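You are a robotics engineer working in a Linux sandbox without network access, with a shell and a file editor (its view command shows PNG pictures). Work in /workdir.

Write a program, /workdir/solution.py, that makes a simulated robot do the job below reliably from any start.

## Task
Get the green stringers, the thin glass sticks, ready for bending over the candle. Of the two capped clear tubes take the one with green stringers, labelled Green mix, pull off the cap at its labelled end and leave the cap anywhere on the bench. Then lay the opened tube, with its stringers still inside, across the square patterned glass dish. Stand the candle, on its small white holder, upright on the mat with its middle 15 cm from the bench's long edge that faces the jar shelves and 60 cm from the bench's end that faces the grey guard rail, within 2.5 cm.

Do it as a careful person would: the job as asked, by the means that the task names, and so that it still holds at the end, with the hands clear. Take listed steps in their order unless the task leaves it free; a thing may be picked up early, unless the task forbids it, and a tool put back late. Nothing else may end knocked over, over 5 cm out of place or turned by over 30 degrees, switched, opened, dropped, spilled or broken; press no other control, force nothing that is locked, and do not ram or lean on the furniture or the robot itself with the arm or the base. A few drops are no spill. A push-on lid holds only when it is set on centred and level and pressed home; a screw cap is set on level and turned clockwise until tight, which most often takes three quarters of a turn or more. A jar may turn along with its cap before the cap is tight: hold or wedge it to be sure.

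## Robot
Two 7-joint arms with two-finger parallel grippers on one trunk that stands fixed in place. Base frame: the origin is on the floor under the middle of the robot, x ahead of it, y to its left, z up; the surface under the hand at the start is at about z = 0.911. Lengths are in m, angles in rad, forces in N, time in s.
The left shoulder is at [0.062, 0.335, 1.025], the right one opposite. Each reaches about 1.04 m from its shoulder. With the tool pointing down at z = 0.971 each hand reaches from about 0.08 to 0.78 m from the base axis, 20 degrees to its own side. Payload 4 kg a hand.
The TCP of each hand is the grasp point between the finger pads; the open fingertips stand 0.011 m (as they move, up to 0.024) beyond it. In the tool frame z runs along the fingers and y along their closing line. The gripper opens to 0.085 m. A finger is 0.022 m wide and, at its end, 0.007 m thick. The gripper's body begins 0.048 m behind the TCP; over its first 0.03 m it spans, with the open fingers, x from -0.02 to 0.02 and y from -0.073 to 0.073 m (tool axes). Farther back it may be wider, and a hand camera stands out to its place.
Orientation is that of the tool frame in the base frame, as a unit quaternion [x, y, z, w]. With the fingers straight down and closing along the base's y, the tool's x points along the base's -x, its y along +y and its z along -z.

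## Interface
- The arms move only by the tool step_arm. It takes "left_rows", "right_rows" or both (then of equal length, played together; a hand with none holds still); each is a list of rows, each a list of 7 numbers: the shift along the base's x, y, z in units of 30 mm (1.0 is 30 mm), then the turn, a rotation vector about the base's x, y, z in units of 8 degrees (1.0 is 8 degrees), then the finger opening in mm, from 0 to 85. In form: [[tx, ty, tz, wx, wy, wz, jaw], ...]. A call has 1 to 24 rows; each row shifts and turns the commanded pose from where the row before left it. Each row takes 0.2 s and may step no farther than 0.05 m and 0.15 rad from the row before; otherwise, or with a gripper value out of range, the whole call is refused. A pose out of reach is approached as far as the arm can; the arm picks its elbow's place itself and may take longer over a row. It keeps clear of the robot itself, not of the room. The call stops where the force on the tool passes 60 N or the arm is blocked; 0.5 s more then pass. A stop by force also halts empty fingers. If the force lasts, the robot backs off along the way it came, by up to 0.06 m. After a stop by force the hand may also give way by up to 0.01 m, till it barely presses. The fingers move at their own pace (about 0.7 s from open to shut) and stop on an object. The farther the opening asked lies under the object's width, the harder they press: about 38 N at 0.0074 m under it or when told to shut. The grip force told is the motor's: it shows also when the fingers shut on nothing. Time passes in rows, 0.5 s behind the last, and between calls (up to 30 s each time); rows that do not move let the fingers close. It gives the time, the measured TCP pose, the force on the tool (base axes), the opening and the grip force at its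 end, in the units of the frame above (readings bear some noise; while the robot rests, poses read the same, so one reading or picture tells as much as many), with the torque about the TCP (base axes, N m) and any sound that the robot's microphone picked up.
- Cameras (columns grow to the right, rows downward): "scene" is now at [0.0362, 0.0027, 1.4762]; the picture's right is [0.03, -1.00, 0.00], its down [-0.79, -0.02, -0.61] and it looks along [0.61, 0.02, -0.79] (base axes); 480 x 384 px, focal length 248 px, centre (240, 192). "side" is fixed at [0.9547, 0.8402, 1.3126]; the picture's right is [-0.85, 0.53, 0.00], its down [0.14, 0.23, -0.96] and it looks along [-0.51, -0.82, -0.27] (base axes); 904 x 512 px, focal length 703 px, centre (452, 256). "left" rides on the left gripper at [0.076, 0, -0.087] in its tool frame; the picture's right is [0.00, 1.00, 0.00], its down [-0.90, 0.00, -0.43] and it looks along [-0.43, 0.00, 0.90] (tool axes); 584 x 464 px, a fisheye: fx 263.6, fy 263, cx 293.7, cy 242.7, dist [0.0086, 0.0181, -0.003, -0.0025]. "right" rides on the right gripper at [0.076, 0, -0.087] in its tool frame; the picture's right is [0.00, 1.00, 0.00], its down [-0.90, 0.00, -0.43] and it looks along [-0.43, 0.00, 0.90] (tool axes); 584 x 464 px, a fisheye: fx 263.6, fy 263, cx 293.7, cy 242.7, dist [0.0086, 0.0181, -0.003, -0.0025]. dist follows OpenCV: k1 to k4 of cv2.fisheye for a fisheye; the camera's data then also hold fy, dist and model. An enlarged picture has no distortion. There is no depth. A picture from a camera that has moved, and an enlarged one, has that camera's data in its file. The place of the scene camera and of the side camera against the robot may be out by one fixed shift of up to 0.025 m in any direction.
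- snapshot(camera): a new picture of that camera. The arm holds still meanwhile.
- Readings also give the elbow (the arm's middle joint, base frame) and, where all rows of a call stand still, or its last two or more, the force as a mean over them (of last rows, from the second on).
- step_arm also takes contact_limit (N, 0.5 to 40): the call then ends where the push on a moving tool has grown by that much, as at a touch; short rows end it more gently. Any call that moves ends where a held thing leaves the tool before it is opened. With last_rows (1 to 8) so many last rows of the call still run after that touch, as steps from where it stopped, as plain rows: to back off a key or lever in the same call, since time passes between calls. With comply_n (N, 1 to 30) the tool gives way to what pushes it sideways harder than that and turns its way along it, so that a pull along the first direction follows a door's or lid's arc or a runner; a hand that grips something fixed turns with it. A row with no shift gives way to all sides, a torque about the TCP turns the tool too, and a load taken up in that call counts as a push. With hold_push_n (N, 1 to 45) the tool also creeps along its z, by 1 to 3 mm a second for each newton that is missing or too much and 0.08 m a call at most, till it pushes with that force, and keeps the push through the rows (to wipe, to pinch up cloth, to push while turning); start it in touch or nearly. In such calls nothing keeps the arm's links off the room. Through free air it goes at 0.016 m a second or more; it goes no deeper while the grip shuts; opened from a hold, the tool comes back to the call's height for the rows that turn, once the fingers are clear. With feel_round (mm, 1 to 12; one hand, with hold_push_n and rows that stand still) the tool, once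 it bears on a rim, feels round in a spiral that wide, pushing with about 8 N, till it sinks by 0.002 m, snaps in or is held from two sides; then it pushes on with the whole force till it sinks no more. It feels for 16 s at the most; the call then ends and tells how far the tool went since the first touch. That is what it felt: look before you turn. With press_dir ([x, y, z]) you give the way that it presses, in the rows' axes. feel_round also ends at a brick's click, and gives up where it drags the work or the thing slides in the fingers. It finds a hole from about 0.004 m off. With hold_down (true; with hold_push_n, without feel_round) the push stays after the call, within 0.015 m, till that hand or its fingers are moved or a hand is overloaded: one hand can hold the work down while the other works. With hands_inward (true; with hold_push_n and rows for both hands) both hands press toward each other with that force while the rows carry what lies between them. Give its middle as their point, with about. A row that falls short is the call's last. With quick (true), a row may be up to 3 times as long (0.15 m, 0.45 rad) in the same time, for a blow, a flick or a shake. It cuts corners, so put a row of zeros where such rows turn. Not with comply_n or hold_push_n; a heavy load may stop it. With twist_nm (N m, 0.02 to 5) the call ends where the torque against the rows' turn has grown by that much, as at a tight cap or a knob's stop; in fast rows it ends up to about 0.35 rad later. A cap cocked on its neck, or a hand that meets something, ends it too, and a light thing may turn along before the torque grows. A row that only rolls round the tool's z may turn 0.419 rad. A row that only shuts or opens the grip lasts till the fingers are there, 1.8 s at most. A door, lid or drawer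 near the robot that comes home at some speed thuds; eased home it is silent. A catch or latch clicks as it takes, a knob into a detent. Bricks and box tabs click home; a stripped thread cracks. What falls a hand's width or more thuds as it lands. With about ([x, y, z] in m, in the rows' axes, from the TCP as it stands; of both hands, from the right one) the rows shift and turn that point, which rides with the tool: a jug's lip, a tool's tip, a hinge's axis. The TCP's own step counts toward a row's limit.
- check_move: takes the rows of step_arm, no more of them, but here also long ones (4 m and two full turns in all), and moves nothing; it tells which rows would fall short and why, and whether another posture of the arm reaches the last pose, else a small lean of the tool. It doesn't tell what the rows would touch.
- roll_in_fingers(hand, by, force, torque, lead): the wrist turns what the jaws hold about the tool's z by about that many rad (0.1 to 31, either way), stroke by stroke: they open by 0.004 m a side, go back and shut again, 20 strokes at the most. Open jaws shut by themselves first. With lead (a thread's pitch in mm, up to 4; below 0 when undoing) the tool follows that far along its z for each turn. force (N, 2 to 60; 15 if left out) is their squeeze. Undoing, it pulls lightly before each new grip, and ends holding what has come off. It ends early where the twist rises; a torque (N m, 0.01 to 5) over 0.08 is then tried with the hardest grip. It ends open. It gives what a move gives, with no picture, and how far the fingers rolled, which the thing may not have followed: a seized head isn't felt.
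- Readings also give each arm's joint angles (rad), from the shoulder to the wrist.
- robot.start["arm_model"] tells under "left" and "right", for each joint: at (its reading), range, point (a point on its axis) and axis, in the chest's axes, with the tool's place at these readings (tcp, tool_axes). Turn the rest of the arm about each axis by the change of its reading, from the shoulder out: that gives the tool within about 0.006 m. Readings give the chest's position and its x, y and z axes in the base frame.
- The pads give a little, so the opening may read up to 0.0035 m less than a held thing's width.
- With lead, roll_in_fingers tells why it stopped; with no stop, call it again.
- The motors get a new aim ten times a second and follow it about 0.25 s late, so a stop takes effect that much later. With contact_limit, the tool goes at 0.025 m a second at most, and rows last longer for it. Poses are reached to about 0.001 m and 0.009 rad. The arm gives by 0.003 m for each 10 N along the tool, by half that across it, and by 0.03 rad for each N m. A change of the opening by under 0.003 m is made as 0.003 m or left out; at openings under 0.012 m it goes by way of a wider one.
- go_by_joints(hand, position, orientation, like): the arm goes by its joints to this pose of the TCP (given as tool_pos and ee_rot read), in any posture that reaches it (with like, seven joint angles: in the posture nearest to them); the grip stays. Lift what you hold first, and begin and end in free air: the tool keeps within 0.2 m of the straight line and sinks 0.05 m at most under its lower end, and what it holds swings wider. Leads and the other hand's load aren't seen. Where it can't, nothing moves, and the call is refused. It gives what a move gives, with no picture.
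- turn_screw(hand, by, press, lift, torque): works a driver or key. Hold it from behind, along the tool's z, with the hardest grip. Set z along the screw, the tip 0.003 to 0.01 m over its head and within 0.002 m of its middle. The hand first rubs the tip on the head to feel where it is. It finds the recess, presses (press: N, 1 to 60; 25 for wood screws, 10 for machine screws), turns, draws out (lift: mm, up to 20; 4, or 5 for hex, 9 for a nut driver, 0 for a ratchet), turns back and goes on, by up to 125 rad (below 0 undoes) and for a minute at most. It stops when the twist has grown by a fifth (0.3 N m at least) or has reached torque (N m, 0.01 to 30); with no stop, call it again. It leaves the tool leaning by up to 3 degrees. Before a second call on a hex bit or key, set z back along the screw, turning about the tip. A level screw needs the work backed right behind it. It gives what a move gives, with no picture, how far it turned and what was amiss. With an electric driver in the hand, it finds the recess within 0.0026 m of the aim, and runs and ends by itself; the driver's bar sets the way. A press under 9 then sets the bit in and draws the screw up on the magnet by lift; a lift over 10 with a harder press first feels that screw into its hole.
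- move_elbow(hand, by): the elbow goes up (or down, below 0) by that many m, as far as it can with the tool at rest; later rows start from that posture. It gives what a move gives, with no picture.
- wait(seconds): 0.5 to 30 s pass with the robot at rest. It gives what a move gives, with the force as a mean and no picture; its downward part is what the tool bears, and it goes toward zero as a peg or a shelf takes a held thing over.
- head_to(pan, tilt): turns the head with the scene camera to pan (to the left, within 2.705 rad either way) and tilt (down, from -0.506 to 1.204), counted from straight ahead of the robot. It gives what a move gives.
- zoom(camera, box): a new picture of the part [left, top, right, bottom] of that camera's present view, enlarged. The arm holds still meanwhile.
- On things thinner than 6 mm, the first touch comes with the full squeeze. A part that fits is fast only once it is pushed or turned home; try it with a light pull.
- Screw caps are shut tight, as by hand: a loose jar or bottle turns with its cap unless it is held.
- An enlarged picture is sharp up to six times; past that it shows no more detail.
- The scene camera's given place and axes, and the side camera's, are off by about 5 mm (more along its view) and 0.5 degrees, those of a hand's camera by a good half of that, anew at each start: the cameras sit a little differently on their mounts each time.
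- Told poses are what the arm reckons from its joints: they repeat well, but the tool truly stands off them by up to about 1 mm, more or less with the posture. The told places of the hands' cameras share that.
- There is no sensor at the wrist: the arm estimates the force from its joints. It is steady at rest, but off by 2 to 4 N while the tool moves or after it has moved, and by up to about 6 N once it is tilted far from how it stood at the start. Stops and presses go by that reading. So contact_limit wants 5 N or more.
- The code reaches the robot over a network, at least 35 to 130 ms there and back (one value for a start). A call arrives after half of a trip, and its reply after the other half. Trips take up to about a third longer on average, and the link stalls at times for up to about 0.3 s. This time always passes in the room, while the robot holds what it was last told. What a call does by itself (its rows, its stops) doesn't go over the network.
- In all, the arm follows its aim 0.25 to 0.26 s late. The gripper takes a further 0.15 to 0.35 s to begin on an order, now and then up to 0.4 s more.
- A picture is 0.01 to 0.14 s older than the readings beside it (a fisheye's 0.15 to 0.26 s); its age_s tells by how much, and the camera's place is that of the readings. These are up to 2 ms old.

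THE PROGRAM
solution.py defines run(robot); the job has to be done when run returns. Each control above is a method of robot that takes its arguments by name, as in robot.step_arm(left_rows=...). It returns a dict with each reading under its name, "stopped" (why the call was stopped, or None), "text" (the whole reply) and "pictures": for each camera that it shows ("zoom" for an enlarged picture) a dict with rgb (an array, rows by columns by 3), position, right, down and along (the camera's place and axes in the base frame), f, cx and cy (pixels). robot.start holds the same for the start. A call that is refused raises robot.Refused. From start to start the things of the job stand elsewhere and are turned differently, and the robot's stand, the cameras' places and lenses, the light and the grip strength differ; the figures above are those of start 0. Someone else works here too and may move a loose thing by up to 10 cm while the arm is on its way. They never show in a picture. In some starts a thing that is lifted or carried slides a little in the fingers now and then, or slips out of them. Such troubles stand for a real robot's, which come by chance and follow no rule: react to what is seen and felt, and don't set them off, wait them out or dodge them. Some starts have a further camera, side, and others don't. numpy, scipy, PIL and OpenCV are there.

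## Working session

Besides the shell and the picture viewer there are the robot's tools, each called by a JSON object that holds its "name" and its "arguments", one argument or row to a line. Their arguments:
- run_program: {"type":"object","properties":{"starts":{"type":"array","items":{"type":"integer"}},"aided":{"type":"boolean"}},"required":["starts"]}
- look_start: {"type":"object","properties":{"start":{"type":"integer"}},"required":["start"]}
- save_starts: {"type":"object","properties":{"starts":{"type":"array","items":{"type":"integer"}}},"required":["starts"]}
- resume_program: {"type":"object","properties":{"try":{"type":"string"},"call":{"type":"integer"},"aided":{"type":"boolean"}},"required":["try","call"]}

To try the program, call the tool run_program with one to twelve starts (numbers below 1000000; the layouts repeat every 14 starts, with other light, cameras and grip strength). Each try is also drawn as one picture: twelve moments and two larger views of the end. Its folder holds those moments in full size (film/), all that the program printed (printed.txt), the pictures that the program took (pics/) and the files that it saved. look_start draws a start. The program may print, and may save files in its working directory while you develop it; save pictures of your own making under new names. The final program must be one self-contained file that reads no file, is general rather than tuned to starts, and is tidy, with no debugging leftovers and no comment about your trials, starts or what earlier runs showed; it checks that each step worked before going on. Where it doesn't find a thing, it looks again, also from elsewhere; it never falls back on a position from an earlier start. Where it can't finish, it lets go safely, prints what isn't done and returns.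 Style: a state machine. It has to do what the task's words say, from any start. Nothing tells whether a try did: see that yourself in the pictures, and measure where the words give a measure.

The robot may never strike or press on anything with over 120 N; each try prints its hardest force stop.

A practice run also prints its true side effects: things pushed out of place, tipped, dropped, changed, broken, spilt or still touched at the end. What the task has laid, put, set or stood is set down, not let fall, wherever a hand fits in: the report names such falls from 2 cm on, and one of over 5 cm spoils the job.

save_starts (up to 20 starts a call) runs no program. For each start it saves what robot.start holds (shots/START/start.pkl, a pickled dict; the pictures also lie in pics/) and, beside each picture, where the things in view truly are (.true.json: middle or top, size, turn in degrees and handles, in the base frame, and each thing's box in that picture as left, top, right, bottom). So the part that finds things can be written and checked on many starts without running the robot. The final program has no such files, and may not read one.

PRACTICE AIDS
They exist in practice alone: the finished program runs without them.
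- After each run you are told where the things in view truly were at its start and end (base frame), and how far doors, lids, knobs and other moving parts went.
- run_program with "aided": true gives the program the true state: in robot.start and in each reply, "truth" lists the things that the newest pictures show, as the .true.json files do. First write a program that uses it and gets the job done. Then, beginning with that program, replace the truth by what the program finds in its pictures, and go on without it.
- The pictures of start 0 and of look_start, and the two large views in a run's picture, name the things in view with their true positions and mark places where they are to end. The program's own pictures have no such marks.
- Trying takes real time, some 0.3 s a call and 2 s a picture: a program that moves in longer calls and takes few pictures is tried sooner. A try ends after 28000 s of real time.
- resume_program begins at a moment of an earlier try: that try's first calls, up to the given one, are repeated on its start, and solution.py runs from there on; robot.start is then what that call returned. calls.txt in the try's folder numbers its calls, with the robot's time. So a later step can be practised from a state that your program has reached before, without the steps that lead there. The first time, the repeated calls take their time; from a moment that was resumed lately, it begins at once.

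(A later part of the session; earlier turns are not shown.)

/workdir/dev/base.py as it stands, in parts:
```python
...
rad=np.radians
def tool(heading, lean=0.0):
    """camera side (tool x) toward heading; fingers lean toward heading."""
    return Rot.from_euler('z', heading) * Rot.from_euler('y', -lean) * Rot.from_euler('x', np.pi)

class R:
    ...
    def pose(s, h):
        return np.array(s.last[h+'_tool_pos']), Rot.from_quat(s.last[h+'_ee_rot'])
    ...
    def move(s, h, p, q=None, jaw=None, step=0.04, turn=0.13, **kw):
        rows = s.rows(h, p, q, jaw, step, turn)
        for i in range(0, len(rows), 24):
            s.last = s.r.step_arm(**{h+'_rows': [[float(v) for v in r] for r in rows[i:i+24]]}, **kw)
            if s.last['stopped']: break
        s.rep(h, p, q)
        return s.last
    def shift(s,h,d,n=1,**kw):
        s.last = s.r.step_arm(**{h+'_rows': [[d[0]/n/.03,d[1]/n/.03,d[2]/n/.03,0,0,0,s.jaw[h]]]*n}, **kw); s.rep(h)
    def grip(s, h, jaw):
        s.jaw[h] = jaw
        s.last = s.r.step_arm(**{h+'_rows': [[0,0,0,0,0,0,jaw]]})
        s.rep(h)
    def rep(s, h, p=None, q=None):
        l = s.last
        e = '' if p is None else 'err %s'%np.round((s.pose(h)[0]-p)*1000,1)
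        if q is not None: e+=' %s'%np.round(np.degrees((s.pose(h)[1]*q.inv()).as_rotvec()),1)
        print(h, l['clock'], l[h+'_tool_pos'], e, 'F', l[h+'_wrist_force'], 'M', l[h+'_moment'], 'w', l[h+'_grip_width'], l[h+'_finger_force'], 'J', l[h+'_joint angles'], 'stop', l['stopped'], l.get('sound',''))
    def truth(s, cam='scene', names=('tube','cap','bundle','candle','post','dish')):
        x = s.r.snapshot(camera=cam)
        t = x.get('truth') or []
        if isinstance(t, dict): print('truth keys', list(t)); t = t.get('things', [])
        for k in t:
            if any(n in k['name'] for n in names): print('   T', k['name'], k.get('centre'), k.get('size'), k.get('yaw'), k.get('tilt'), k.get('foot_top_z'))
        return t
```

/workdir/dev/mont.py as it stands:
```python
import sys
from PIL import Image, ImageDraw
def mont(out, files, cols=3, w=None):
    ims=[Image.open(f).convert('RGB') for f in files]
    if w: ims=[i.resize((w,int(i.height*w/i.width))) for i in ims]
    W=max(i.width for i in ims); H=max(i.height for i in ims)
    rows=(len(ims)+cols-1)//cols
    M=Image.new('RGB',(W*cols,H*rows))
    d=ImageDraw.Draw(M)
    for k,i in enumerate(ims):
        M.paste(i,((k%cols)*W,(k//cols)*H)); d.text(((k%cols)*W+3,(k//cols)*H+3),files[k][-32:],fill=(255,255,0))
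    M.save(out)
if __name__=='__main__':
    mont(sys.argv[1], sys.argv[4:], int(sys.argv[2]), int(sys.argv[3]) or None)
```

{"name": "resume_program", "arguments": {
  "try": "runs/004_start0",
  "call": 40,
  "aided": true
}}

```text
start 0: the program ran to its end; ended at 87 s after 37 calls; force stops 0; side effects: harm booked: burnt (candle, law flame: 0 to 1); candle post is still touched; picture: runs/005_start0/film.png
truly, at the start (base frame, m): stringer tube middle [0.508, -0.226, 0.921], turned 69.0 degrees; fused glass dish middle [0.447, 0.27, 0.923], turned -1.0 degrees; kiln post middle [0.524, 0.05, 0.92], turned 87.0 degrees; mesh mat top [0.55, 0.01, 0.911], turned 90.0 degrees; stringer section middle [0.444, 0.139, 0.912], turned to -0.0 degrees (shut 0.0, open 135.0); candle middle [0.524, 0.052, 0.968], turned 90.0 degrees; stringer section middle [0.477, 0.134, 0.912], turned to -0.0 degrees (shut 0.0, open 135.0); stringer section middle [0.509, 0.129, 0.912], turned to -0.0 degrees (shut 0.0, open 135.0); stringer section middle [0.541, 0.124, 0.912], turned to -0.0 degrees (shut 0.0, open 135.0); tweezers middle [0.457, -0.064, 0.912], turned -6.0 degrees; tweezers arm middle [0.469, -0.065, 0.916], turned to -0.0 degrees (shut 0.0, open 4.0); glass stringer middle [0.573, 0.119, 0.912], turned -9.0 degrees; stringer section middle [0.491, -0.161, 0.914], turned to 0.0 degrees (shut 0.0, open 135.0); stringer bundle middle [0.506, -0.226, 0.92], turned 69.0 degrees; stringer tube middle [0.517, -0.258, 0.921], turned 70.0 degrees; stringer section middle [0.606, 0.114, 0.912], turned to -0.0 degrees (shut 0.0, open 135.0)
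truly, at the end (base frame, m): stringer tube middle [0.447, 0.27, 0.934], turned -91.0 degrees; fused glass dish middle [0.447, 0.27, 0.923], turned -1.0 degrees; kiln post middle [0.43, 0.011, 0.952], turned 86.0 degrees; mesh mat top [0.55, 0.01, 0.911], turned 90.0 degrees; candle middle [0.431, 0.036, 0.992], turned 90.0 degrees; tweezers middle [0.457, -0.064, 0.912], turned -6.0 degrees; tweezers arm middle [0.469, -0.065, 0.916], turned to -0.0 degrees (shut 0.0, open 4.0); stringer section middle [0.393, -0.09, 0.911], turned to -0.0 degrees (shut 0.0, open 135.0); stringer section middle [0.382, -0.092, 0.912], turned to 0.0 degrees (shut 0.0, open 135.0); stringer section middle [0.428, -0.107, 0.911], turned to -0.0 degrees (shut 0.0, open 135.0); stringer section middle [0.375, -0.095, 0.912], turned to -0.0 degrees (shut 0.0, open 135.0); stringer section middle [0.418, -0.109, 0.912], turned to 0.0 degrees (shut 0.0, open 135.0); stringer section middle [0.411, -0.112, 0.912], turned to -0.0 degrees (shut 0.0, open 135.0); stringer section middle [0.444, 0.139, 0.912], turned to -0.0 degrees (shut 0.0, open 135.0); stringer section middle [0.477, 0.134, 0.912], turned to -0.0 degrees (shut 0.0, open 135.0); stringer section middle [0.412, 0.144, 0.912], turned to 0.0 degrees (shut 0.0, open 135.0)
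truly, parts that move: stringer section turns from 0 (shut) to 135 (open) degrees: -0 at the start, -0 to -0 on the way, -0 at the end; stringer section turns from 0 (shut) to 135 (open) degrees: -0 at the start, -0 to -0 on the way, -0 at the end; stringer section turns from 0 (shut) to 135 (open) degrees: -0 at the start, -0 to -0 on the way, -0 at the end; stringer section turns from 0 (shut) to 135 (open) degrees: -0 at the start, -0 to -0 on the way, -0 at the end; tweezers arm turns from 0 (shut) to 4 (open) degrees: -0 at the start, -0 to -0 on the way, -0 at the end; stringer section turns from 0 (shut) to 135 (open) degrees: 0 at the start, 0 to 0 on the way, 0 at the end; stringer section turns from 0 (shut) to 135 (open) degrees: -0 at the start, -0 to -0 on the way, -0 at the end; stringer section turns from 0 (shut) to 135 (open) degrees: -0 at the start, -0 to -0 on the way, -0 at the end
17, -0.258, 0.921] [0.02, 0.02, 0.447] 70.0 90 [0.911, 0.93]
   T stringer bundle [0.516, -0.258, 0.92] [0.012, 0.012, 0.43] 70.0 90 [0.914, 0.926]
   T tube cap [0.671, -0.373, 0.916] [0.02, 0.02, 0.01] 90.0 0 [0.911, 0.921]
right 74.5 [0.5181, -0.0583, 1.0355] err [-0.2  0.3 -0.1] [ 0.   0.  -0.1] F [-2.9, 0.8, -1.0] M [0.01, -0.34, -0.29] w 0.0496 0.0 J [-0.073, 0.482, -0.161, 1.728, -1.042, 1.1, 2.039] stop None 
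   T kiln post [0.524, 0.05, 0.92] [0.028, 0.028, 0.019] 87.0 0 [0.911, 0.93]
   T candle [0.524, 0.052, 0.968] [0.021, 0.017, 0.076] 90.0 0 [0.93, 1.006]
right 75.8 [0.5203, -0.0086, 0.9549] err [-0.6  0.  -0.7] [ 0.2  0.2 -0. ] F [-2.5, 0.8, -0.4] M [-0.13, -0.26, -0.38] w 0.0496 0.0 J [-0.002, 0.637, -0.223, 1.792, -1.168, 0.895, 2.211] stop None 
   T kiln post [0.524, 0.05, 0.92] [0.028, 0.028, 0.019] 87.0 0 [0.911, 0.93]
   T candle [0.524, 0.052, 0.968] [0.021, 0.017, 0.076] 90.0 0 [0.93, 1.006]
right 77.6 [0.5232, 0.0417, 0.9406] err [-0.3  0.4 -0. ] [-0.3  0.2 -0. ] F [-2.5, 1.1, -1.5] M [0.06, -0.39, -0.37] w 0.0496 0.1 J [0.093, 0.684, -0.251, 1.752, -1.208, 0.796, 2.183] stop None 
right 78.6 [0.524, 0.0412, 0.936] err [ 0.5 -0.1  0.4] [ 0.2 -0.1 -0.1] F [-3.0, 1.0, -0.8] M [-0.07, -0.3, -0.32] w 0.0496 0.0 J [0.08, 0.698, -0.264, 1.761, -1.229, 0.789, 2.222] stop None 
right 80.0 [0.524, 0.0412, 0.9358]  F [-3.0, 1.1, -0.5] M [-0.06, -0.24, -0.27] w 0.0278 37.5 J [0.08, 0.698, -0.262, 1.761, -1.229, 0.789, 2.222] stop None 
right 81.4 [0.5239, 0.0407, 0.9504]  F [-2.4, 0.3, -1.2] M [-0.12, -0.41, -0.4] w 0.0278 37.9 J [0.084, 0.668, -0.257, 1.752, -1.204, 0.806, 2.176] stop None 
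   T kiln post [0.525, 0.049, 0.935] [0.028, 0.028, 0.019] 86.0 0 [0.925, 0.945]
   T candle [0.525, 0.051, 0.982] [0.021, 0.017, 0.076] 89.0 0 [0.945, 1.02]
right 84.1 [0.4306, 0.0107, 0.9509] err [ 0.7 -0.   0.5] [ 0.1 -0.1  0.1] F [-2.3, 1.0, -1.1] M [0.02, -0.45, -0.32] w 0.0278 38.0 J [0.012, 0.524, -0.304, 2.08, -1.377, 0.768, 2.423] stop None 
   T kiln post [0.431, 0.019, 0.936] [0.028, 0.028, 0.019] 86.0 0 [0.926, 0.945]
   T candle [0.431, 0.021, 0.983] [0.021, 0.017, 0.076] 89.0 0 [0.945, 1.021]
right 86.9 [0.4289, 0.0115, 0.9709] err [-1.   0.8  0.5] [-0.1 -0.2 -0. ] F [0.1, 1.0, -0.9] M [-0.15, -0.11, -0.05] w 0.0278 37.8 J [0.529, 0.367, 0.002, 1.761, -0.497, 0.824, 1.299] stop None 
   T kiln post [0.43, 0.011, 0.952] [0.028, 0.028, 0.019] 86.0 30 [0.937, 0.968]
   T candle [0.431, 0.036, 0.993] [0.021, 0.017, 0.076] 89.0 30 [0.954, 1.031]
```

```bash
cd /workdir; grep -v -e dish -e kiln -e candle runs/005_start0/printed.txt | head -34 | cut -c1-260; P=runs/005_start0/pics; python3 dev/mont.py pics/m1.png 3 584 $(ls $P/*.png | grep -v -e 000_ | sed -n '1,3p;5,6p;9,11p;12,13p;16,17p'); ls $P/*.png | wc -l
```

```text
cap in tool [ 3.38763170e-03 -7.96019333e-05  2.30010351e-02]
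right 44.2 [0.4006, -0.489, 0.9871] err [ 0.5 -0.4 -0.5] [0. 0. 0.] F [-3.1, 2.2, -0.3] M [-0.16, -0.22, -0.56] w 0.0196 37.9 J [-0.894, 0.768, 0.01, 1.436, -0.593, 1.827, 2.604] stop None 
right 48.8 [0.389, -0.4763, 0.9815] err [ 0.9  0.8 -0.1] [-0.2 -0.   0.1] F [0.6, 2.2, 0.4] M [-0.36, -0.13, -0.04] w 0.0196 38.4 J [0.054, 0.517, 0.386, 1.552, 0.134, 1.522, 0.639] stop None 
   T tube cap [0.381, -0.48, 0.959] [0.02, 0.02, 0.01] -70.0 1 [0.954, 0.965]
right 51.7 [0.3875, -0.4775, 0.9369] err [-0.6 -0.4  3.3] [-0.1 -0.1  0.2] F [0.0, 1.0, 1.5] M [-0.12, -0.23, -0.19] w 0.0196 38.1 J [0.058, 0.571, 0.398, 1.625, 0.11, 1.398, 0.635] stop stopped in row 10 (right hand): the force on the tool changed by as much 
right 53.0 [0.3875, -0.4775, 0.9369]  F [-0.2, 1.1, 1.1] M [-0.11, -0.24, -0.18] w 0.0314 0.1 J [0.058, 0.571, 0.398, 1.625, 0.11, 1.398, 0.635] stop None 
right 54.4 [0.3876, -0.4768, 1.0173]  F [-0.4, 1.5, 0.3] M [-0.21, -0.16, -0.21] w 0.0314 0.2 J [0.063, 0.476, 0.403, 1.492, 0.143, 1.614, 0.665] stop None 
   T tube cap [0.38, -0.481, 0.915] [0.02, 0.02, 0.01] -70.0 0 [0.91, 0.92]
left 59.2 [0.3605, 0.27, 0.9773] err [0.5 0.  0.3] [-0.1 -0.1  0.2] F [0.3, -1.4, -2.2] M [0.18, -0.23, 0.2] w 0.0159 38.2 J [-0.531, 0.122, -0.412, 2.049, -0.347, 1.049, 1.881] stop None 
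left 63.8 [0.454, 0.2687, 0.9766] err [ 0.2 -1.2 -0.4] [ 0.3  0.  -0.5] F [0.7, -2.5, -2.2] M [0.24, 0.04, 0.06] w 0.0159 38.2 J [-0.25, 0.621, -0.651, 1.414, 0.25, 1.557, 2.752] stop None 
   T stringer tube [0.447, 0.269, 0.96] [0.02, 0.02, 0.447] -91.0 90 [0.948, 0.971]
   T stringer bundle [0.447, 0.269, 0.959] [0.012, 0.012, 0.43] -91.0 90 [0.951, 0.966]
   T tube cap [0.38, -0.481, 0.915] [0.02, 0.02, 0.01] -70.0 0 [0.91, 0.92]
left 66.3 [0.4539, 0.2697, 0.9506] err [ 0.1 -0.2  8.6] [-0.3  0.   0.2] F [1.2, -2.1, 0.3] M [0.29, 0.16, 0.32] w 0.0159 38.0 J [-0.26, 0.649, -0.644, 1.461, 0.257, 1.487, 2.745] stop stopped in row 9 (left hand): the force on the tool changed by as much as w
   T stringer tube [0.447, 0.27, 0.934] [0.02, 0.02, 0.447] -91.0 90 [0.923, 0.945]
   T stringer bundle [0.447, 0.269, 0.933] [0.012, 0.012, 0.43] -91.0 90 [0.926, 0.94]
   T tube cap [0.38, -0.481, 0.915] [0.02, 0.02, 0.01] -70.0 0 [0.91, 0.92]
left 67.7 [0.4539, 0.2697, 0.9507]  F [0.9, -2.2, -0.1] M [0.29, 0.02, 0.22] w 0.0281 0.0 J [-0.26, 0.649, -0.644, 1.461, 0.257, 1.487, 2.745] stop None 
left 69.0 [0.4542, 0.2703, 1.0105]  F [1.6, -2.0, -2.3] M [0.38, 0.26, -0.15] w 0.0281 0.0 J [-0.264, 0.59, -0.665, 1.349, 0.227, 1.642, 2.761] stop None 
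   T stringer tube [0.447, 0.27, 0.934] [0.02, 0.02, 0.447] -91.0 90 [0.924, 0.943]
   T stringer bundle [0.447, 0.269, 0.933] [0.012, 0.012, 0.43] -91.0 90 [0.927, 0.939]
   T tube cap [0.38, -0.481, 0.915] [0.02, 0.02, 0.01] -70.0 0 [0.91, 0.92]
left 70.9 [0.4266, 0.3726, 1.1611] err [  6.6 -27.4 -38.9] F [1.7, -0.8, -3.0] M [0.05, 0.32, 0.06] w 0.0281 0.1 J [-0.41, 0.443, -0.576, 1.042, 0.201, 2.053, 3.061] stop None 
   T stringer tube [0.447, 0.27, 0.934] [0.02, 0.02, 0.447] -91.0 90 [0.924, 0.943]
   T tube cap [0.38, -0.481, 0.915] [0.02, 0.02, 0.01] -70.0 0 [0.91, 0.92]
   T stringer bundle [0.447, 0.269, 0.933] [0.012, 0.012, 0.43] -91.0 90 [0.927, 0.939]
   T stringer tube [0.517, -0.258, 0.921] [0.02, 0.02, 0.447] 70.0 90 [0.911, 0.93]
   T stringer bundle [0.516, -0.258, 0.92] [0.012, 0.012, 0.43] 70.0 90 [0.914, 0.926]
   T tube cap [0.671, -0.373, 0.916] [0.02, 0.02, 0.01] 90.0 0 [0.911, 0.921]
right 74.5 [0.5181, -0.0583, 1.0355] err [-0.2  0.3 -0.1] [ 0.   0.  -0.1] F [-2.9, 0.8, -1.0] M [0.01, -0.34, -0.29] w 0.0496 0.0 J [-0.073, 0.482, -0.161, 1.728, -1.042, 1.1, 2.039] stop None 
right 75.8 [0.5203, -0.0086, 0.9549] err [-0.6  0.  -0.7] [ 0.2  0.2 -0. ] F [-2.5, 0.8, -0.4] M [-0.13, -0.26, -0.38] w 0.0496 0.0 J [-0.002, 0.637, -0.223, 1.792, -1.168, 0.895, 2.211] stop None 
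right 77.6 [0.5232, 0.0417, 0.9406] err [-0.3  0.4 -0. ] [-0.3  0.2 -0. ] F [-2.5, 1.1, -1.5] M [0.06, -0.39, -0.37] w 0.0496 0.1 J [0.093, 0.684, -0.251, 1.752, -1.208, 0.796, 2.183] stop None 
right 78.6 [0.524, 0.0412, 0.936] err [ 0.5 -0.1  0.4] [ 0.2 -0.1 -0.1] F [-3.0, 1.0, -0.8] M [-0.07, -0.3, -0.32] w 0.0496 0.0 J [0.08, 0.698, -0.264, 1.761, -1.229, 0.789, 2.222] stop None 
right 80.0 [0.524, 0.0412, 0.9358]  F [-3.0, 1.1, -0.5] M [-0.06, -0.24, -0.27] w 0.0278 37.5 J [0.08, 0.698, -0.262, 1.761, -1.229, 0.789, 2.222] stop None 
18
```

View /workdir/pics/m1.png

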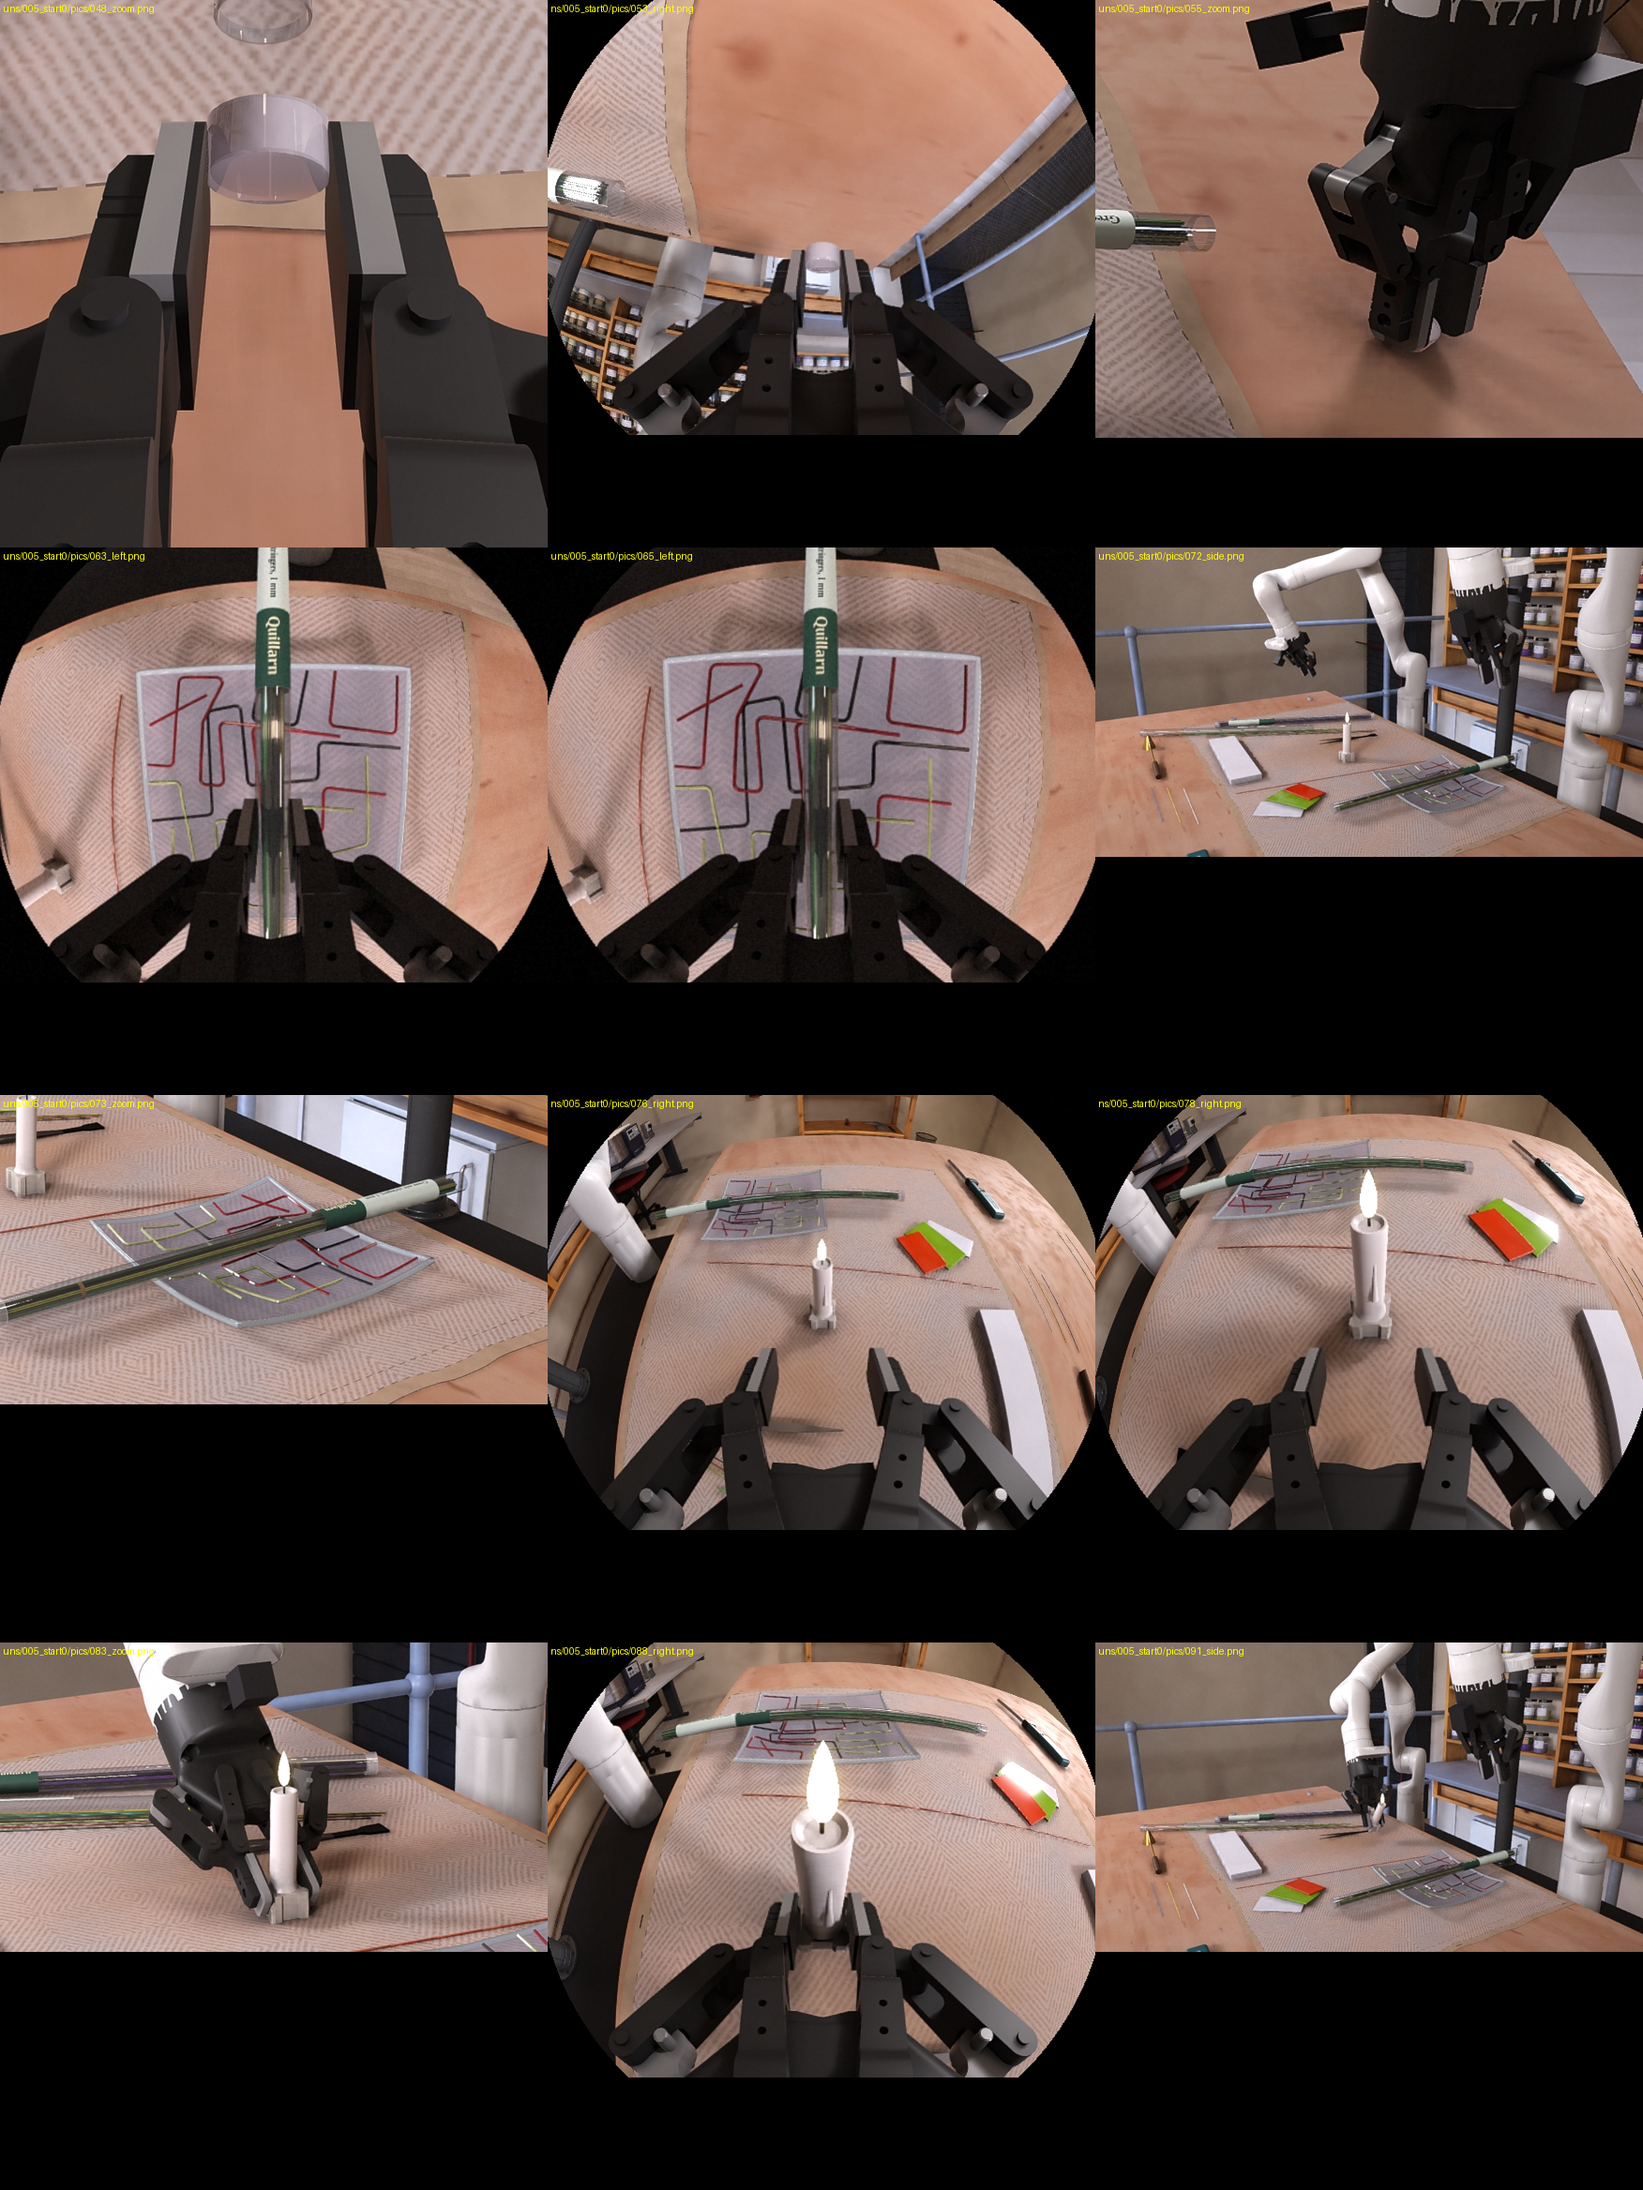

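```bash
cd /workdir; tail -22 runs/005_start0/calls.txt; cat dev/base.py > solution.py; cat >> solution.py <<'EOF'
def run(robot):
    r = R(robot); r.jaw={'left':28,'right':0}
    r.last=robot.wait(seconds=0.5)
    r.rep('right')
EOF
```

```text
56 67.7 s step_arm
57 69.0 s step_arm
58 69.1 s snapshot
59 70.9 s step_arm
60 71.0 s snapshot
61 71.1 s zoom
62 74.5 s step_arm
63 74.5 s snapshot
64 75.8 s step_arm
65 75.8 s snapshot
66 77.6 s step_arm
67 78.6 s step_arm
68 80.0 s step_arm
69 80.1 s zoom
70 80.2 s zoom
71 81.4 s step_arm
72 81.5 s snapshot
73 84.1 s step_arm
74 84.1 s snapshot
75 86.9 s step_arm
76 87.0 s snapshot
77 87.1 s zoom
```

{"name": "resume_program", "arguments": {
  "try": "runs/005_start0",
  "call": 73
}}

```text
start 0: the program ran to its end; ended at 85 s after 1 calls; force stops 0; side effects: candle post is still touched; picture: runs/006_start0/film.png
truly, at the start (base frame, m): stringer tube middle [0.508, -0.226, 0.921], turned 69.0 degrees; fused glass dish middle [0.447, 0.27, 0.923], turned -1.0 degrees; kiln post middle [0.524, 0.05, 0.92], turned 87.0 degrees; mesh mat top [0.55, 0.01, 0.911], turned 90.0 degrees; stringer section middle [0.444, 0.139, 0.912], turned to -0.0 degrees (shut 0.0, open 135.0); candle middle [0.524, 0.052, 0.968], turned 90.0 degrees; stringer section middle [0.477, 0.134, 0.912], turned to -0.0 degrees (shut 0.0, open 135.0); stringer section middle [0.509, 0.129, 0.912], turned to -0.0 degrees (shut 0.0, open 135.0); stringer section middle [0.541, 0.124, 0.912], turned to -0.0 degrees (shut 0.0, open 135.0); tweezers middle [0.457, -0.064, 0.912], turned -6.0 degrees; tweezers arm middle [0.469, -0.065, 0.916], turned to -0.0 degrees (shut 0.0, open 4.0); glass stringer middle [0.573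, 0.119, 0.912], turned -9.0 degrees; stringer section middle [0.491, -0.161, 0.914], turned to 0.0 degrees (shut 0.0, open 135.0); stringer bundle middle [0.506, -0.226, 0.92], turned 69.0 degrees; stringer tube middle [0.517, -0.258, 0.921], turned 70.0 degrees; stringer section middle [0.606, 0.114, 0.912], turned to -0.0 degrees (shut 0.0, open 135.0)
truly, at the end (base frame, m): stringer tube middle [0.447, 0.27, 0.934], turned -91.0 degrees; fused glass dish middle [0.447, 0.27, 0.923], turned -1.0 degrees; kiln post middle [0.431, 0.02, 0.936], turned 86.0 degrees; mesh mat top [0.55, 0.01, 0.911], turned 90.0 degrees; candle middle [0.431, 0.021, 0.983], turned 89.0 degrees; tweezers middle [0.457, -0.064, 0.912], turned -6.0 degrees; tweezers arm middle [0.469, -0.065, 0.916], turned to -0.0 degrees (shut 0.0, open 4.0); stringer section middle [0.444, 0.139, 0.912], turned to -0.0 degrees (shut 0.0, open 135.0); stringer section middle [0.477, 0.134, 0.912], turned to -0.0 degrees (shut 0.0, open 135.0); stringer section middle [0.412, 0.144, 0.912], turned to 0.0 degrees (shut 0.0, open 135.0); stringer section middle [0.464, -0.124, 0.911], turned to 0.0 degrees (shut 0.0, open 135.0); stringer section middle [0.455, -0.126, 0.912], turned to -0.0 degrees (shut 0.0, open 135.0); stringer section middle [0.447, -0.13, 0.912], turned to -0.0 degrees (shut 0.0, open 135.0); stringer section middle [0.509, 0.129, 0.912], turned to -0.0 degrees (shut 0.0, open 135.0); stringer section middle [0.434, -0.137, 0.914], turned to -0.0 degrees (shut 0.0, open 135.0); stringer section middle [0.38, 0.149, 0.912], turned to 0.0 degrees (shut 0.0, open 135.0)
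truly, parts that move: stringer section turns from 0 (shut) to 135 (open) degrees: -0 at the start, -0 to -0 on the way, -0 at the end; stringer section turns from 0 (shut) to 135 (open) degrees: -0 at the start, -0 to -0 on the way, -0 at the end; stringer section turns from 0 (shut) to 135 (open) degrees: -0 at the start, -0 to -0 on the way, -0 at the end; stringer section turns from 0 (shut) to 135 (open) degrees: -0 at the start, -0 to -0 on the way, -0 at the end; tweezers arm turns from 0 (shut) to 4 (open) degrees: -0 at the start, -0 to -0 on the way, -0 at the end; stringer section turns from 0 (shut) to 135 (open) degrees: 0 at the start, 0 to 0 on the way, 0 at the end; stringer section turns from 0 (shut) to 135 (open) degrees: -0 at the start, -0 to -0 on the way, -0 at the end; stringer section turns from 0 (shut) to 135 (open) degrees: -0 at the start, -0 to -0 on the way, -0 at the end
right 85.1 [0.4302, 0.0107, 0.951]  F [-2.3, 1.1, -1.0] M [0.03, -0.42, -0.35] w 0.0278 37.9 J [0.012, 0.524, -0.304, 2.08, -1.377, 0.768, 2.421] stop None
```

{"name": "resume_program", "arguments": {
  "try": "runs/005_start0",
  "call": 64
}}

```text
start 0: the program ran to its end; ended at 77 s after 1 calls; force stops 0; side effects: none; picture: runs/007_start0/film.png
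truly, at the start (base frame, m): stringer tube middle [0.508, -0.226, 0.921], turned 69.0 degrees; fused glass dish middle [0.447, 0.27, 0.923], turned -1.0 degrees; kiln post middle [0.524, 0.05, 0.92], turned 87.0 degrees; mesh mat top [0.55, 0.01, 0.911], turned 90.0 degrees; stringer section middle [0.444, 0.139, 0.912], turned to -0.0 degrees (shut 0.0, open 135.0); candle middle [0.524, 0.052, 0.968], turned 90.0 degrees; stringer section middle [0.477, 0.134, 0.912], turned to -0.0 degrees (shut 0.0, open 135.0); stringer section middle [0.509, 0.129, 0.912], turned to -0.0 degrees (shut 0.0, open 135.0); stringer section middle [0.541, 0.124, 0.912], turned to -0.0 degrees (shut 0.0, open 135.0); tweezers middle [0.457, -0.064, 0.912], turned -6.0 degrees; tweezers arm middle [0.469, -0.065, 0.916], turned to -0.0 degrees (shut 0.0, open 4.0); glass stringer middle [0.573, 0.119, 0.912], turned -9.0 degrees; stringer section middle [0.491, -0.161, 0.914], turned to 0.0 degrees (shut 0.0, open 135.0); stringer bundle middle [0.506, -0.226, 0.92], turned 69.0 degrees; stringer tube middle [0.517, -0.258, 0.921], turned 70.0 degrees; stringer section middle [0.606, 0.114, 0.912], turned to -0.0 degrees (shut 0.0, open 135.0)
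truly, at the end (base frame, m): stringer tube middle [0.447, 0.27, 0.934], turned -91.0 degrees; fused glass dish middle [0.447, 0.27, 0.923], turned -1.0 degrees; kiln post middle [0.524, 0.05, 0.92], turned 87.0 degrees; mesh mat top [0.55, 0.01, 0.911], turned 90.0 degrees; candle middle [0.524, 0.052, 0.968], turned 90.0 degrees; tweezers arm middle [0.469, -0.065, 0.916], turned to -0.0 degrees (shut 0.0, open 4.0); tweezers middle [0.457, -0.064, 0.912], turned -6.0 degrees; stringer section middle [0.464, -0.124, 0.911], turned to 0.0 degrees (shut 0.0, open 135.0); stringer section middle [0.501, -0.14, 0.911], turned to 0.0 degrees (shut 0.0, open 135.0); stringer section middle [0.455, -0.126, 0.912], turned to -0.0 degrees (shut 0.0, open 135.0); stringer section middle [0.541, 0.124, 0.912], turned to -0.0 degrees (shut 0.0, open 135.0); stringer section middle [0.491, -0.144, 0.912], turned to -0.0 degrees (shut 0.0, open 135.0); glass stringer middle [0.573, 0.119, 0.912], turned -9.0 degrees; stringer section middle [0.509, 0.129, 0.912], turned to -0.0 degrees (shut 0.0, open 135.0); stringer section middle [0.447, -0.13, 0.912], turned to -0.0 degrees (shut 0.0, open 135.0); stringer section middle [0.482, -0.147, 0.912], turned to -0.0 degrees (shut 0.0, open 135.0)
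truly, parts that move: stringer section turns from 0 (shut) to 135 (open) degrees: -0 at the start, -0 to -0 on the way, -0 at the end; stringer section turns from 0 (shut) to 135 (open) degrees: -0 at the start, -0 to -0 on the way, -0 at the end; stringer section turns from 0 (shut) to 135 (open) degrees: -0 at the start, -0 to -0 on the way, -0 at the end; stringer section turns from 0 (shut) to 135 (open) degrees: -0 at the start, -0 to -0 on the way, -0 at the end; tweezers arm turns from 0 (shut) to 4 (open) degrees: -0 at the start, -0 to -0 on the way, -0 at the end; stringer section turns from 0 (shut) to 135 (open) degrees: 0 at the start, 0 to 0 on the way, 0 at the end; stringer section turns from 0 (shut) to 135 (open) degrees: -0 at the start, -0 to -0 on the way, -0 at the end; stringer section turns from 0 (shut) to 135 (open) degrees: -0 at the start, -0 to -0 on the way, -0 at the end
right 76.8 [0.5204, -0.0086, 0.9549]  F [-2.4, 0.8, -0.6] M [-0.1, -0.26, -0.37] w 0.0496 0.0 J [-0.002, 0.635, -0.223, 1.794, -1.169, 0.892, 2.211] stop None
```

```bash
cd /workdir; cat dev/base.py > solution.py; cat >> solution.py <<'EOF'
def run(robot):
    r = R(robot); r.jaw={'left':28,'right':50}
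    r.last=robot.wait(seconds=0.5)
    d=np.array([0,1,0.])
    q=tool(rad(90),rad(65)); tip=q.apply([0,0,0.023])
    c=np.array([0.524,0.05,0.911]); p=c+d*0.025+[0,0,0.034]-tip
    r.move('right',p-d*0.07+[0,0,0.01],q,jaw=45)
    robot.snapshot(camera='right')
    r.move('right',p,q,step=0.01)
    r.grip('right',0)
    robot.snapshot(camera='right')
    robot.zoom(camera='side',box=[300,220,520,370])
    robot.zoom(camera='scene',box=[200,110,360,230])
    r.shift('right',[0,0,0.015],3)
    r.truth('right',('candle','post'))
    r.last=robot.wait(seconds=25)
    p=r.pose('right')[0]
    r.move('right',p+[-0.094,-0.03,0],q,step=0.01)
    r.truth('right',('candle','post'))
    r.shift('right',[0,0,-0.025],6,contact_limit=5)
    r.truth('right',('candle','post'))
    r.grip('right',45)
    r.shift('right',[0,-0.07,0.02],5)
    r.truth('right',('candle','post'))
    r.move('right',[0.33,-0.06,1.0],q)
    r.move('right',[0.33,0.04,1.0],tool(rad(90),rad(80)))
    r.shift('right',[0,0,-0.08],16,contact_limit=5)
    robot.zoom(camera='scene',box=[200,150,360,270])
    r.shift('right',[0,0,0.08],4)
EOF
```

```text
(no output)
```

{"name": "resume_program", "arguments": {
  "try": "runs/005_start0",
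  "call": 64,
  "aided": true
}}

```text
start 0: the program ran to its end; ended at 124 s after 23 calls; force stops 0; side effects: none; picture: runs/008_start0/film.png
truly, at the start (base frame, m): stringer tube middle [0.508, -0.226, 0.921], turned 69.0 degrees; fused glass dish middle [0.447, 0.27, 0.923], turned -1.0 degrees; kiln post middle [0.524, 0.05, 0.92], turned 87.0 degrees; mesh mat top [0.55, 0.01, 0.911], turned 90.0 degrees; stringer section middle [0.444, 0.139, 0.912], turned to -0.0 degrees (shut 0.0, open 135.0); candle middle [0.524, 0.052, 0.968], turned 90.0 degrees; stringer section middle [0.477, 0.134, 0.912], turned to -0.0 degrees (shut 0.0, open 135.0); stringer section middle [0.509, 0.129, 0.912], turned to -0.0 degrees (shut 0.0, open 135.0); stringer section middle [0.541, 0.124, 0.912], turned to -0.0 degrees (shut 0.0, open 135.0); tweezers middle [0.457, -0.064, 0.912], turned -6.0 degrees; tweezers arm middle [0.469, -0.065, 0.916], turned to -0.0 degrees (shut 0.0, open 4.0); glass stringer middle [0.573, 0.119, 0.912], turned -9.0 degrees; stringer section middle [0.491, -0.161, 0.914], turned to 0.0 degrees (shut 0.0, open 135.0); stringer bundle middle [0.506, -0.226, 0.92], turned 69.0 degrees; stringer tube middle [0.517, -0.258, 0.921], turned 70.0 degrees; stringer section middle [0.606, 0.114, 0.912], turned to -0.0 degrees (shut 0.0, open 135.0)
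truly, at the end (base frame, m): stringer tube middle [0.447, 0.27, 0.934], turned -91.0 degrees; fused glass dish middle [0.447, 0.27, 0.923], turned -1.0 degrees; kiln post middle [0.431, 0.02, 0.92], turned 87.0 degrees; mesh mat top [0.55, 0.01, 0.911], turned 90.0 degrees; candle middle [0.431, 0.022, 0.968], turned 90.0 degrees; tweezers middle [0.457, -0.064, 0.912], turned -6.0 degrees; stringer section middle [0.382, -0.092, 0.912], turned to 0.0 degrees (shut 0.0, open 135.0); stringer section middle [0.375, -0.095, 0.912], turned to -0.0 degrees (shut 0.0, open 135.0); stringer section middle [0.444, 0.139, 0.912], turned to -0.0 degrees (shut 0.0, open 135.0); tweezers arm middle [0.469, -0.065, 0.916], turned to -0.0 degrees (shut 0.0, open 4.0); stringer section middle [0.411, -0.112, 0.912], turned to -0.0 degrees (shut 0.0, open 135.0); stringer section middle [0.418, -0.109, 0.912], turned to 0.0 degrees (shut 0.0, open 135.0); stringer section middle [0.477, 0.134, 0.912], turned to -0.0 degrees (shut 0.0, open 135.0); stringer section middle [0.428, -0.107, 0.911], turned to -0.0 degrees (shut 0.0, open 135.0); stringer section middle [0.509, 0.129, 0.912], turned to -0.0 degrees (shut 0.0, open 135.0); stringer section middle [0.434, -0.137, 0.914], turned to -0.0 degrees (shut 0.0, open 135.0)
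truly, parts that move: stringer section turns from 0 (shut) to 135 (open) degrees: -0 at the start, -0 to -0 on the way, -0 at the end; stringer section turns from 0 (shut) to 135 (open) degrees: -0 at the start, -0 to -0 on the way, -0 at the end; stringer section turns from 0 (shut) to 135 (open) degrees: -0 at the start, -0 to -0 on the way, -0 at the end; stringer section turns from 0 (shut) to 135 (open) degrees: -0 at the start, -0 to -0 on the way, -0 at the end; tweezers arm turns from 0 (shut) to 4 (open) degrees: -0 at the start, -0 to -0 on the way, -0 at the end; stringer section turns from 0 (shut) to 135 (open) degrees: 0 at the start, 0 to 0 on the way, 0 at the end; stringer section turns from 0 (shut) to 135 (open) degrees: -0 at the start, -0 to -0 on the way, -0 at the end; stringer section turns from 0 (shut) to 135 (open) degrees: -0 at the start, -0 to -0 on the way, -0 at the end
2.379] stop None 
right 83.5 [0.5241, 0.0534, 0.9699]  F [-2.6, 1.1, -2.4] M [0.2, -0.24, -0.53] w 0.0166 37.5 J [0.017, 0.744, -0.309, 1.731, -1.311, 0.927, 2.335] stop None 
   T kiln post [0.525, 0.05, 0.936] [0.028, 0.028, 0.019] 87.0 0 [0.926, 0.945]
   T candle [0.525, 0.052, 0.983] [0.021, 0.017, 0.076] 90.0 0 [0.945, 1.021]
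right 111.7 [0.4298, 0.0234, 0.9696] err [-0.2 -0.   0. ] [ 0.1 -0.1 -0. ] F [-2.7, 0.5, -0.6] M [-0.07, -0.25, -0.56] w 0.0166 37.7 J [-0.072, 0.614, -0.365, 2.07, -1.45, 0.899, 2.583] stop None 
   T kiln post [0.43, 0.02, 0.936] [0.028, 0.028, 0.019] 87.0 0 [0.926, 0.945]
   T candle [0.43, 0.022, 0.983] [0.021, 0.017, 0.076] 90.0 0 [0.945, 1.021]
right 113.5 [0.4305, 0.0236, 0.9545]  F [-2.0, 1.0, -0.2] M [-0.09, -0.12, -0.52] w 0.0166 37.6 J [-0.068, 0.653, -0.363, 2.075, -1.473, 0.888, 2.635] stop stopped in row 6 (right hand): the force on the tool changed by as much as was asked; the commanded pose now lies on the row's line, as far along as the tool got 
   T kiln post [0.431, 0.02, 0.92] [0.028, 0.028, 0.019] 87.0 0 [0.911, 0.93]
   T candle [0.431, 0.022, 0.968] [0.021, 0.017, 0.076] 90.0 0 [0.93, 1.006]
right 115.0 [0.4305, 0.0236, 0.9545]  F [-2.0, 1.2, -0.5] M [-0.07, -0.12, -0.51] w 0.0451 0.0 J [-0.068, 0.653, -0.363, 2.075, -1.473, 0.888, 2.635] stop None 
right 116.6 [0.43, -0.0468, 0.974]  F [-2.1, 3.1, 0.1] M [-0.41, -0.26, -0.35] w 0.0451 0.0 J [-0.216, 0.583, -0.304, 2.091, -1.295, 1.03, 2.571] stop None 
   T kiln post [0.431, 0.02, 0.92] [0.028, 0.028, 0.019] 87.0 0 [0.911, 0.93]
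   T candle [0.431, 0.022, 0.968] [0.021, 0.017, 0.076] 90.0 0 [0.93, 1.006]
right 117.9 [0.3299, -0.0599, 1.0008] err [-0.1  0.1  0.8] [ 0.  -0.2 -0.3] F [-2.3, 0.6, -0.6] M [-0.14, -0.24, -0.32] w 0.0451 0.0 J [-0.302, 0.374, -0.323, 2.377, -1.337, 1.066, 2.674] stop None 
right 119.4 [0.33, 0.0412, 0.9998] err [ 0.   1.2 -0.2] [-0.3  0.5  0.4] F [-2.5, -0.1, 0.5] M [-0.14, -0.14, -0.33] w 0.0451 0.0 J [0.052, 0.642, -0.246, 2.402, -1.784, 1.223, 3.053] stop None 
right 122.4 [0.3302, 0.0406, 0.948]  F [-3.1, 0.8, 1.6] M [-0.13, -0.11, -0.47] w 0.0451 0.1 J [0.791, 0.953, 0.78, 2.431, -1.822, 1.997, 3.049] stop stopped in row 12 (right hand): the force on the tool changed by as much as was asked; the commanded pose now lies on the row's line, as far along as the tool got 
right 123.9 [0.3302, 0.0406, 1.0282]  F [-1.5, 1.8, -1.5] M [0.17, -0.17, -0.31] w 0.0451 0.2 J [0.731, 0.597, 0.675, 2.414, -1.749, 1.712, 2.841] stop None
```

```bash
cd /workdir; P=runs/008_start0/pics; python3 dev/mont.py pics/m1.png 3 520 $(ls $P/*.png | grep -v -e 000_ | sed -n '2,5p;9,10p'); ls $P/*.png
```

```text
runs/008_start0/pics/083_right.png
runs/008_start0/pics/087_right.png
runs/008_start0/pics/088_zoom.png
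runs/008_start0/pics/089_zoom.png
runs/008_start0/pics/091_right.png
runs/008_start0/pics/095_right.png
runs/008_start0/pics/097_right.png
runs/008_start0/pics/101_right.png
runs/008_start0/pics/106_zoom.png
```

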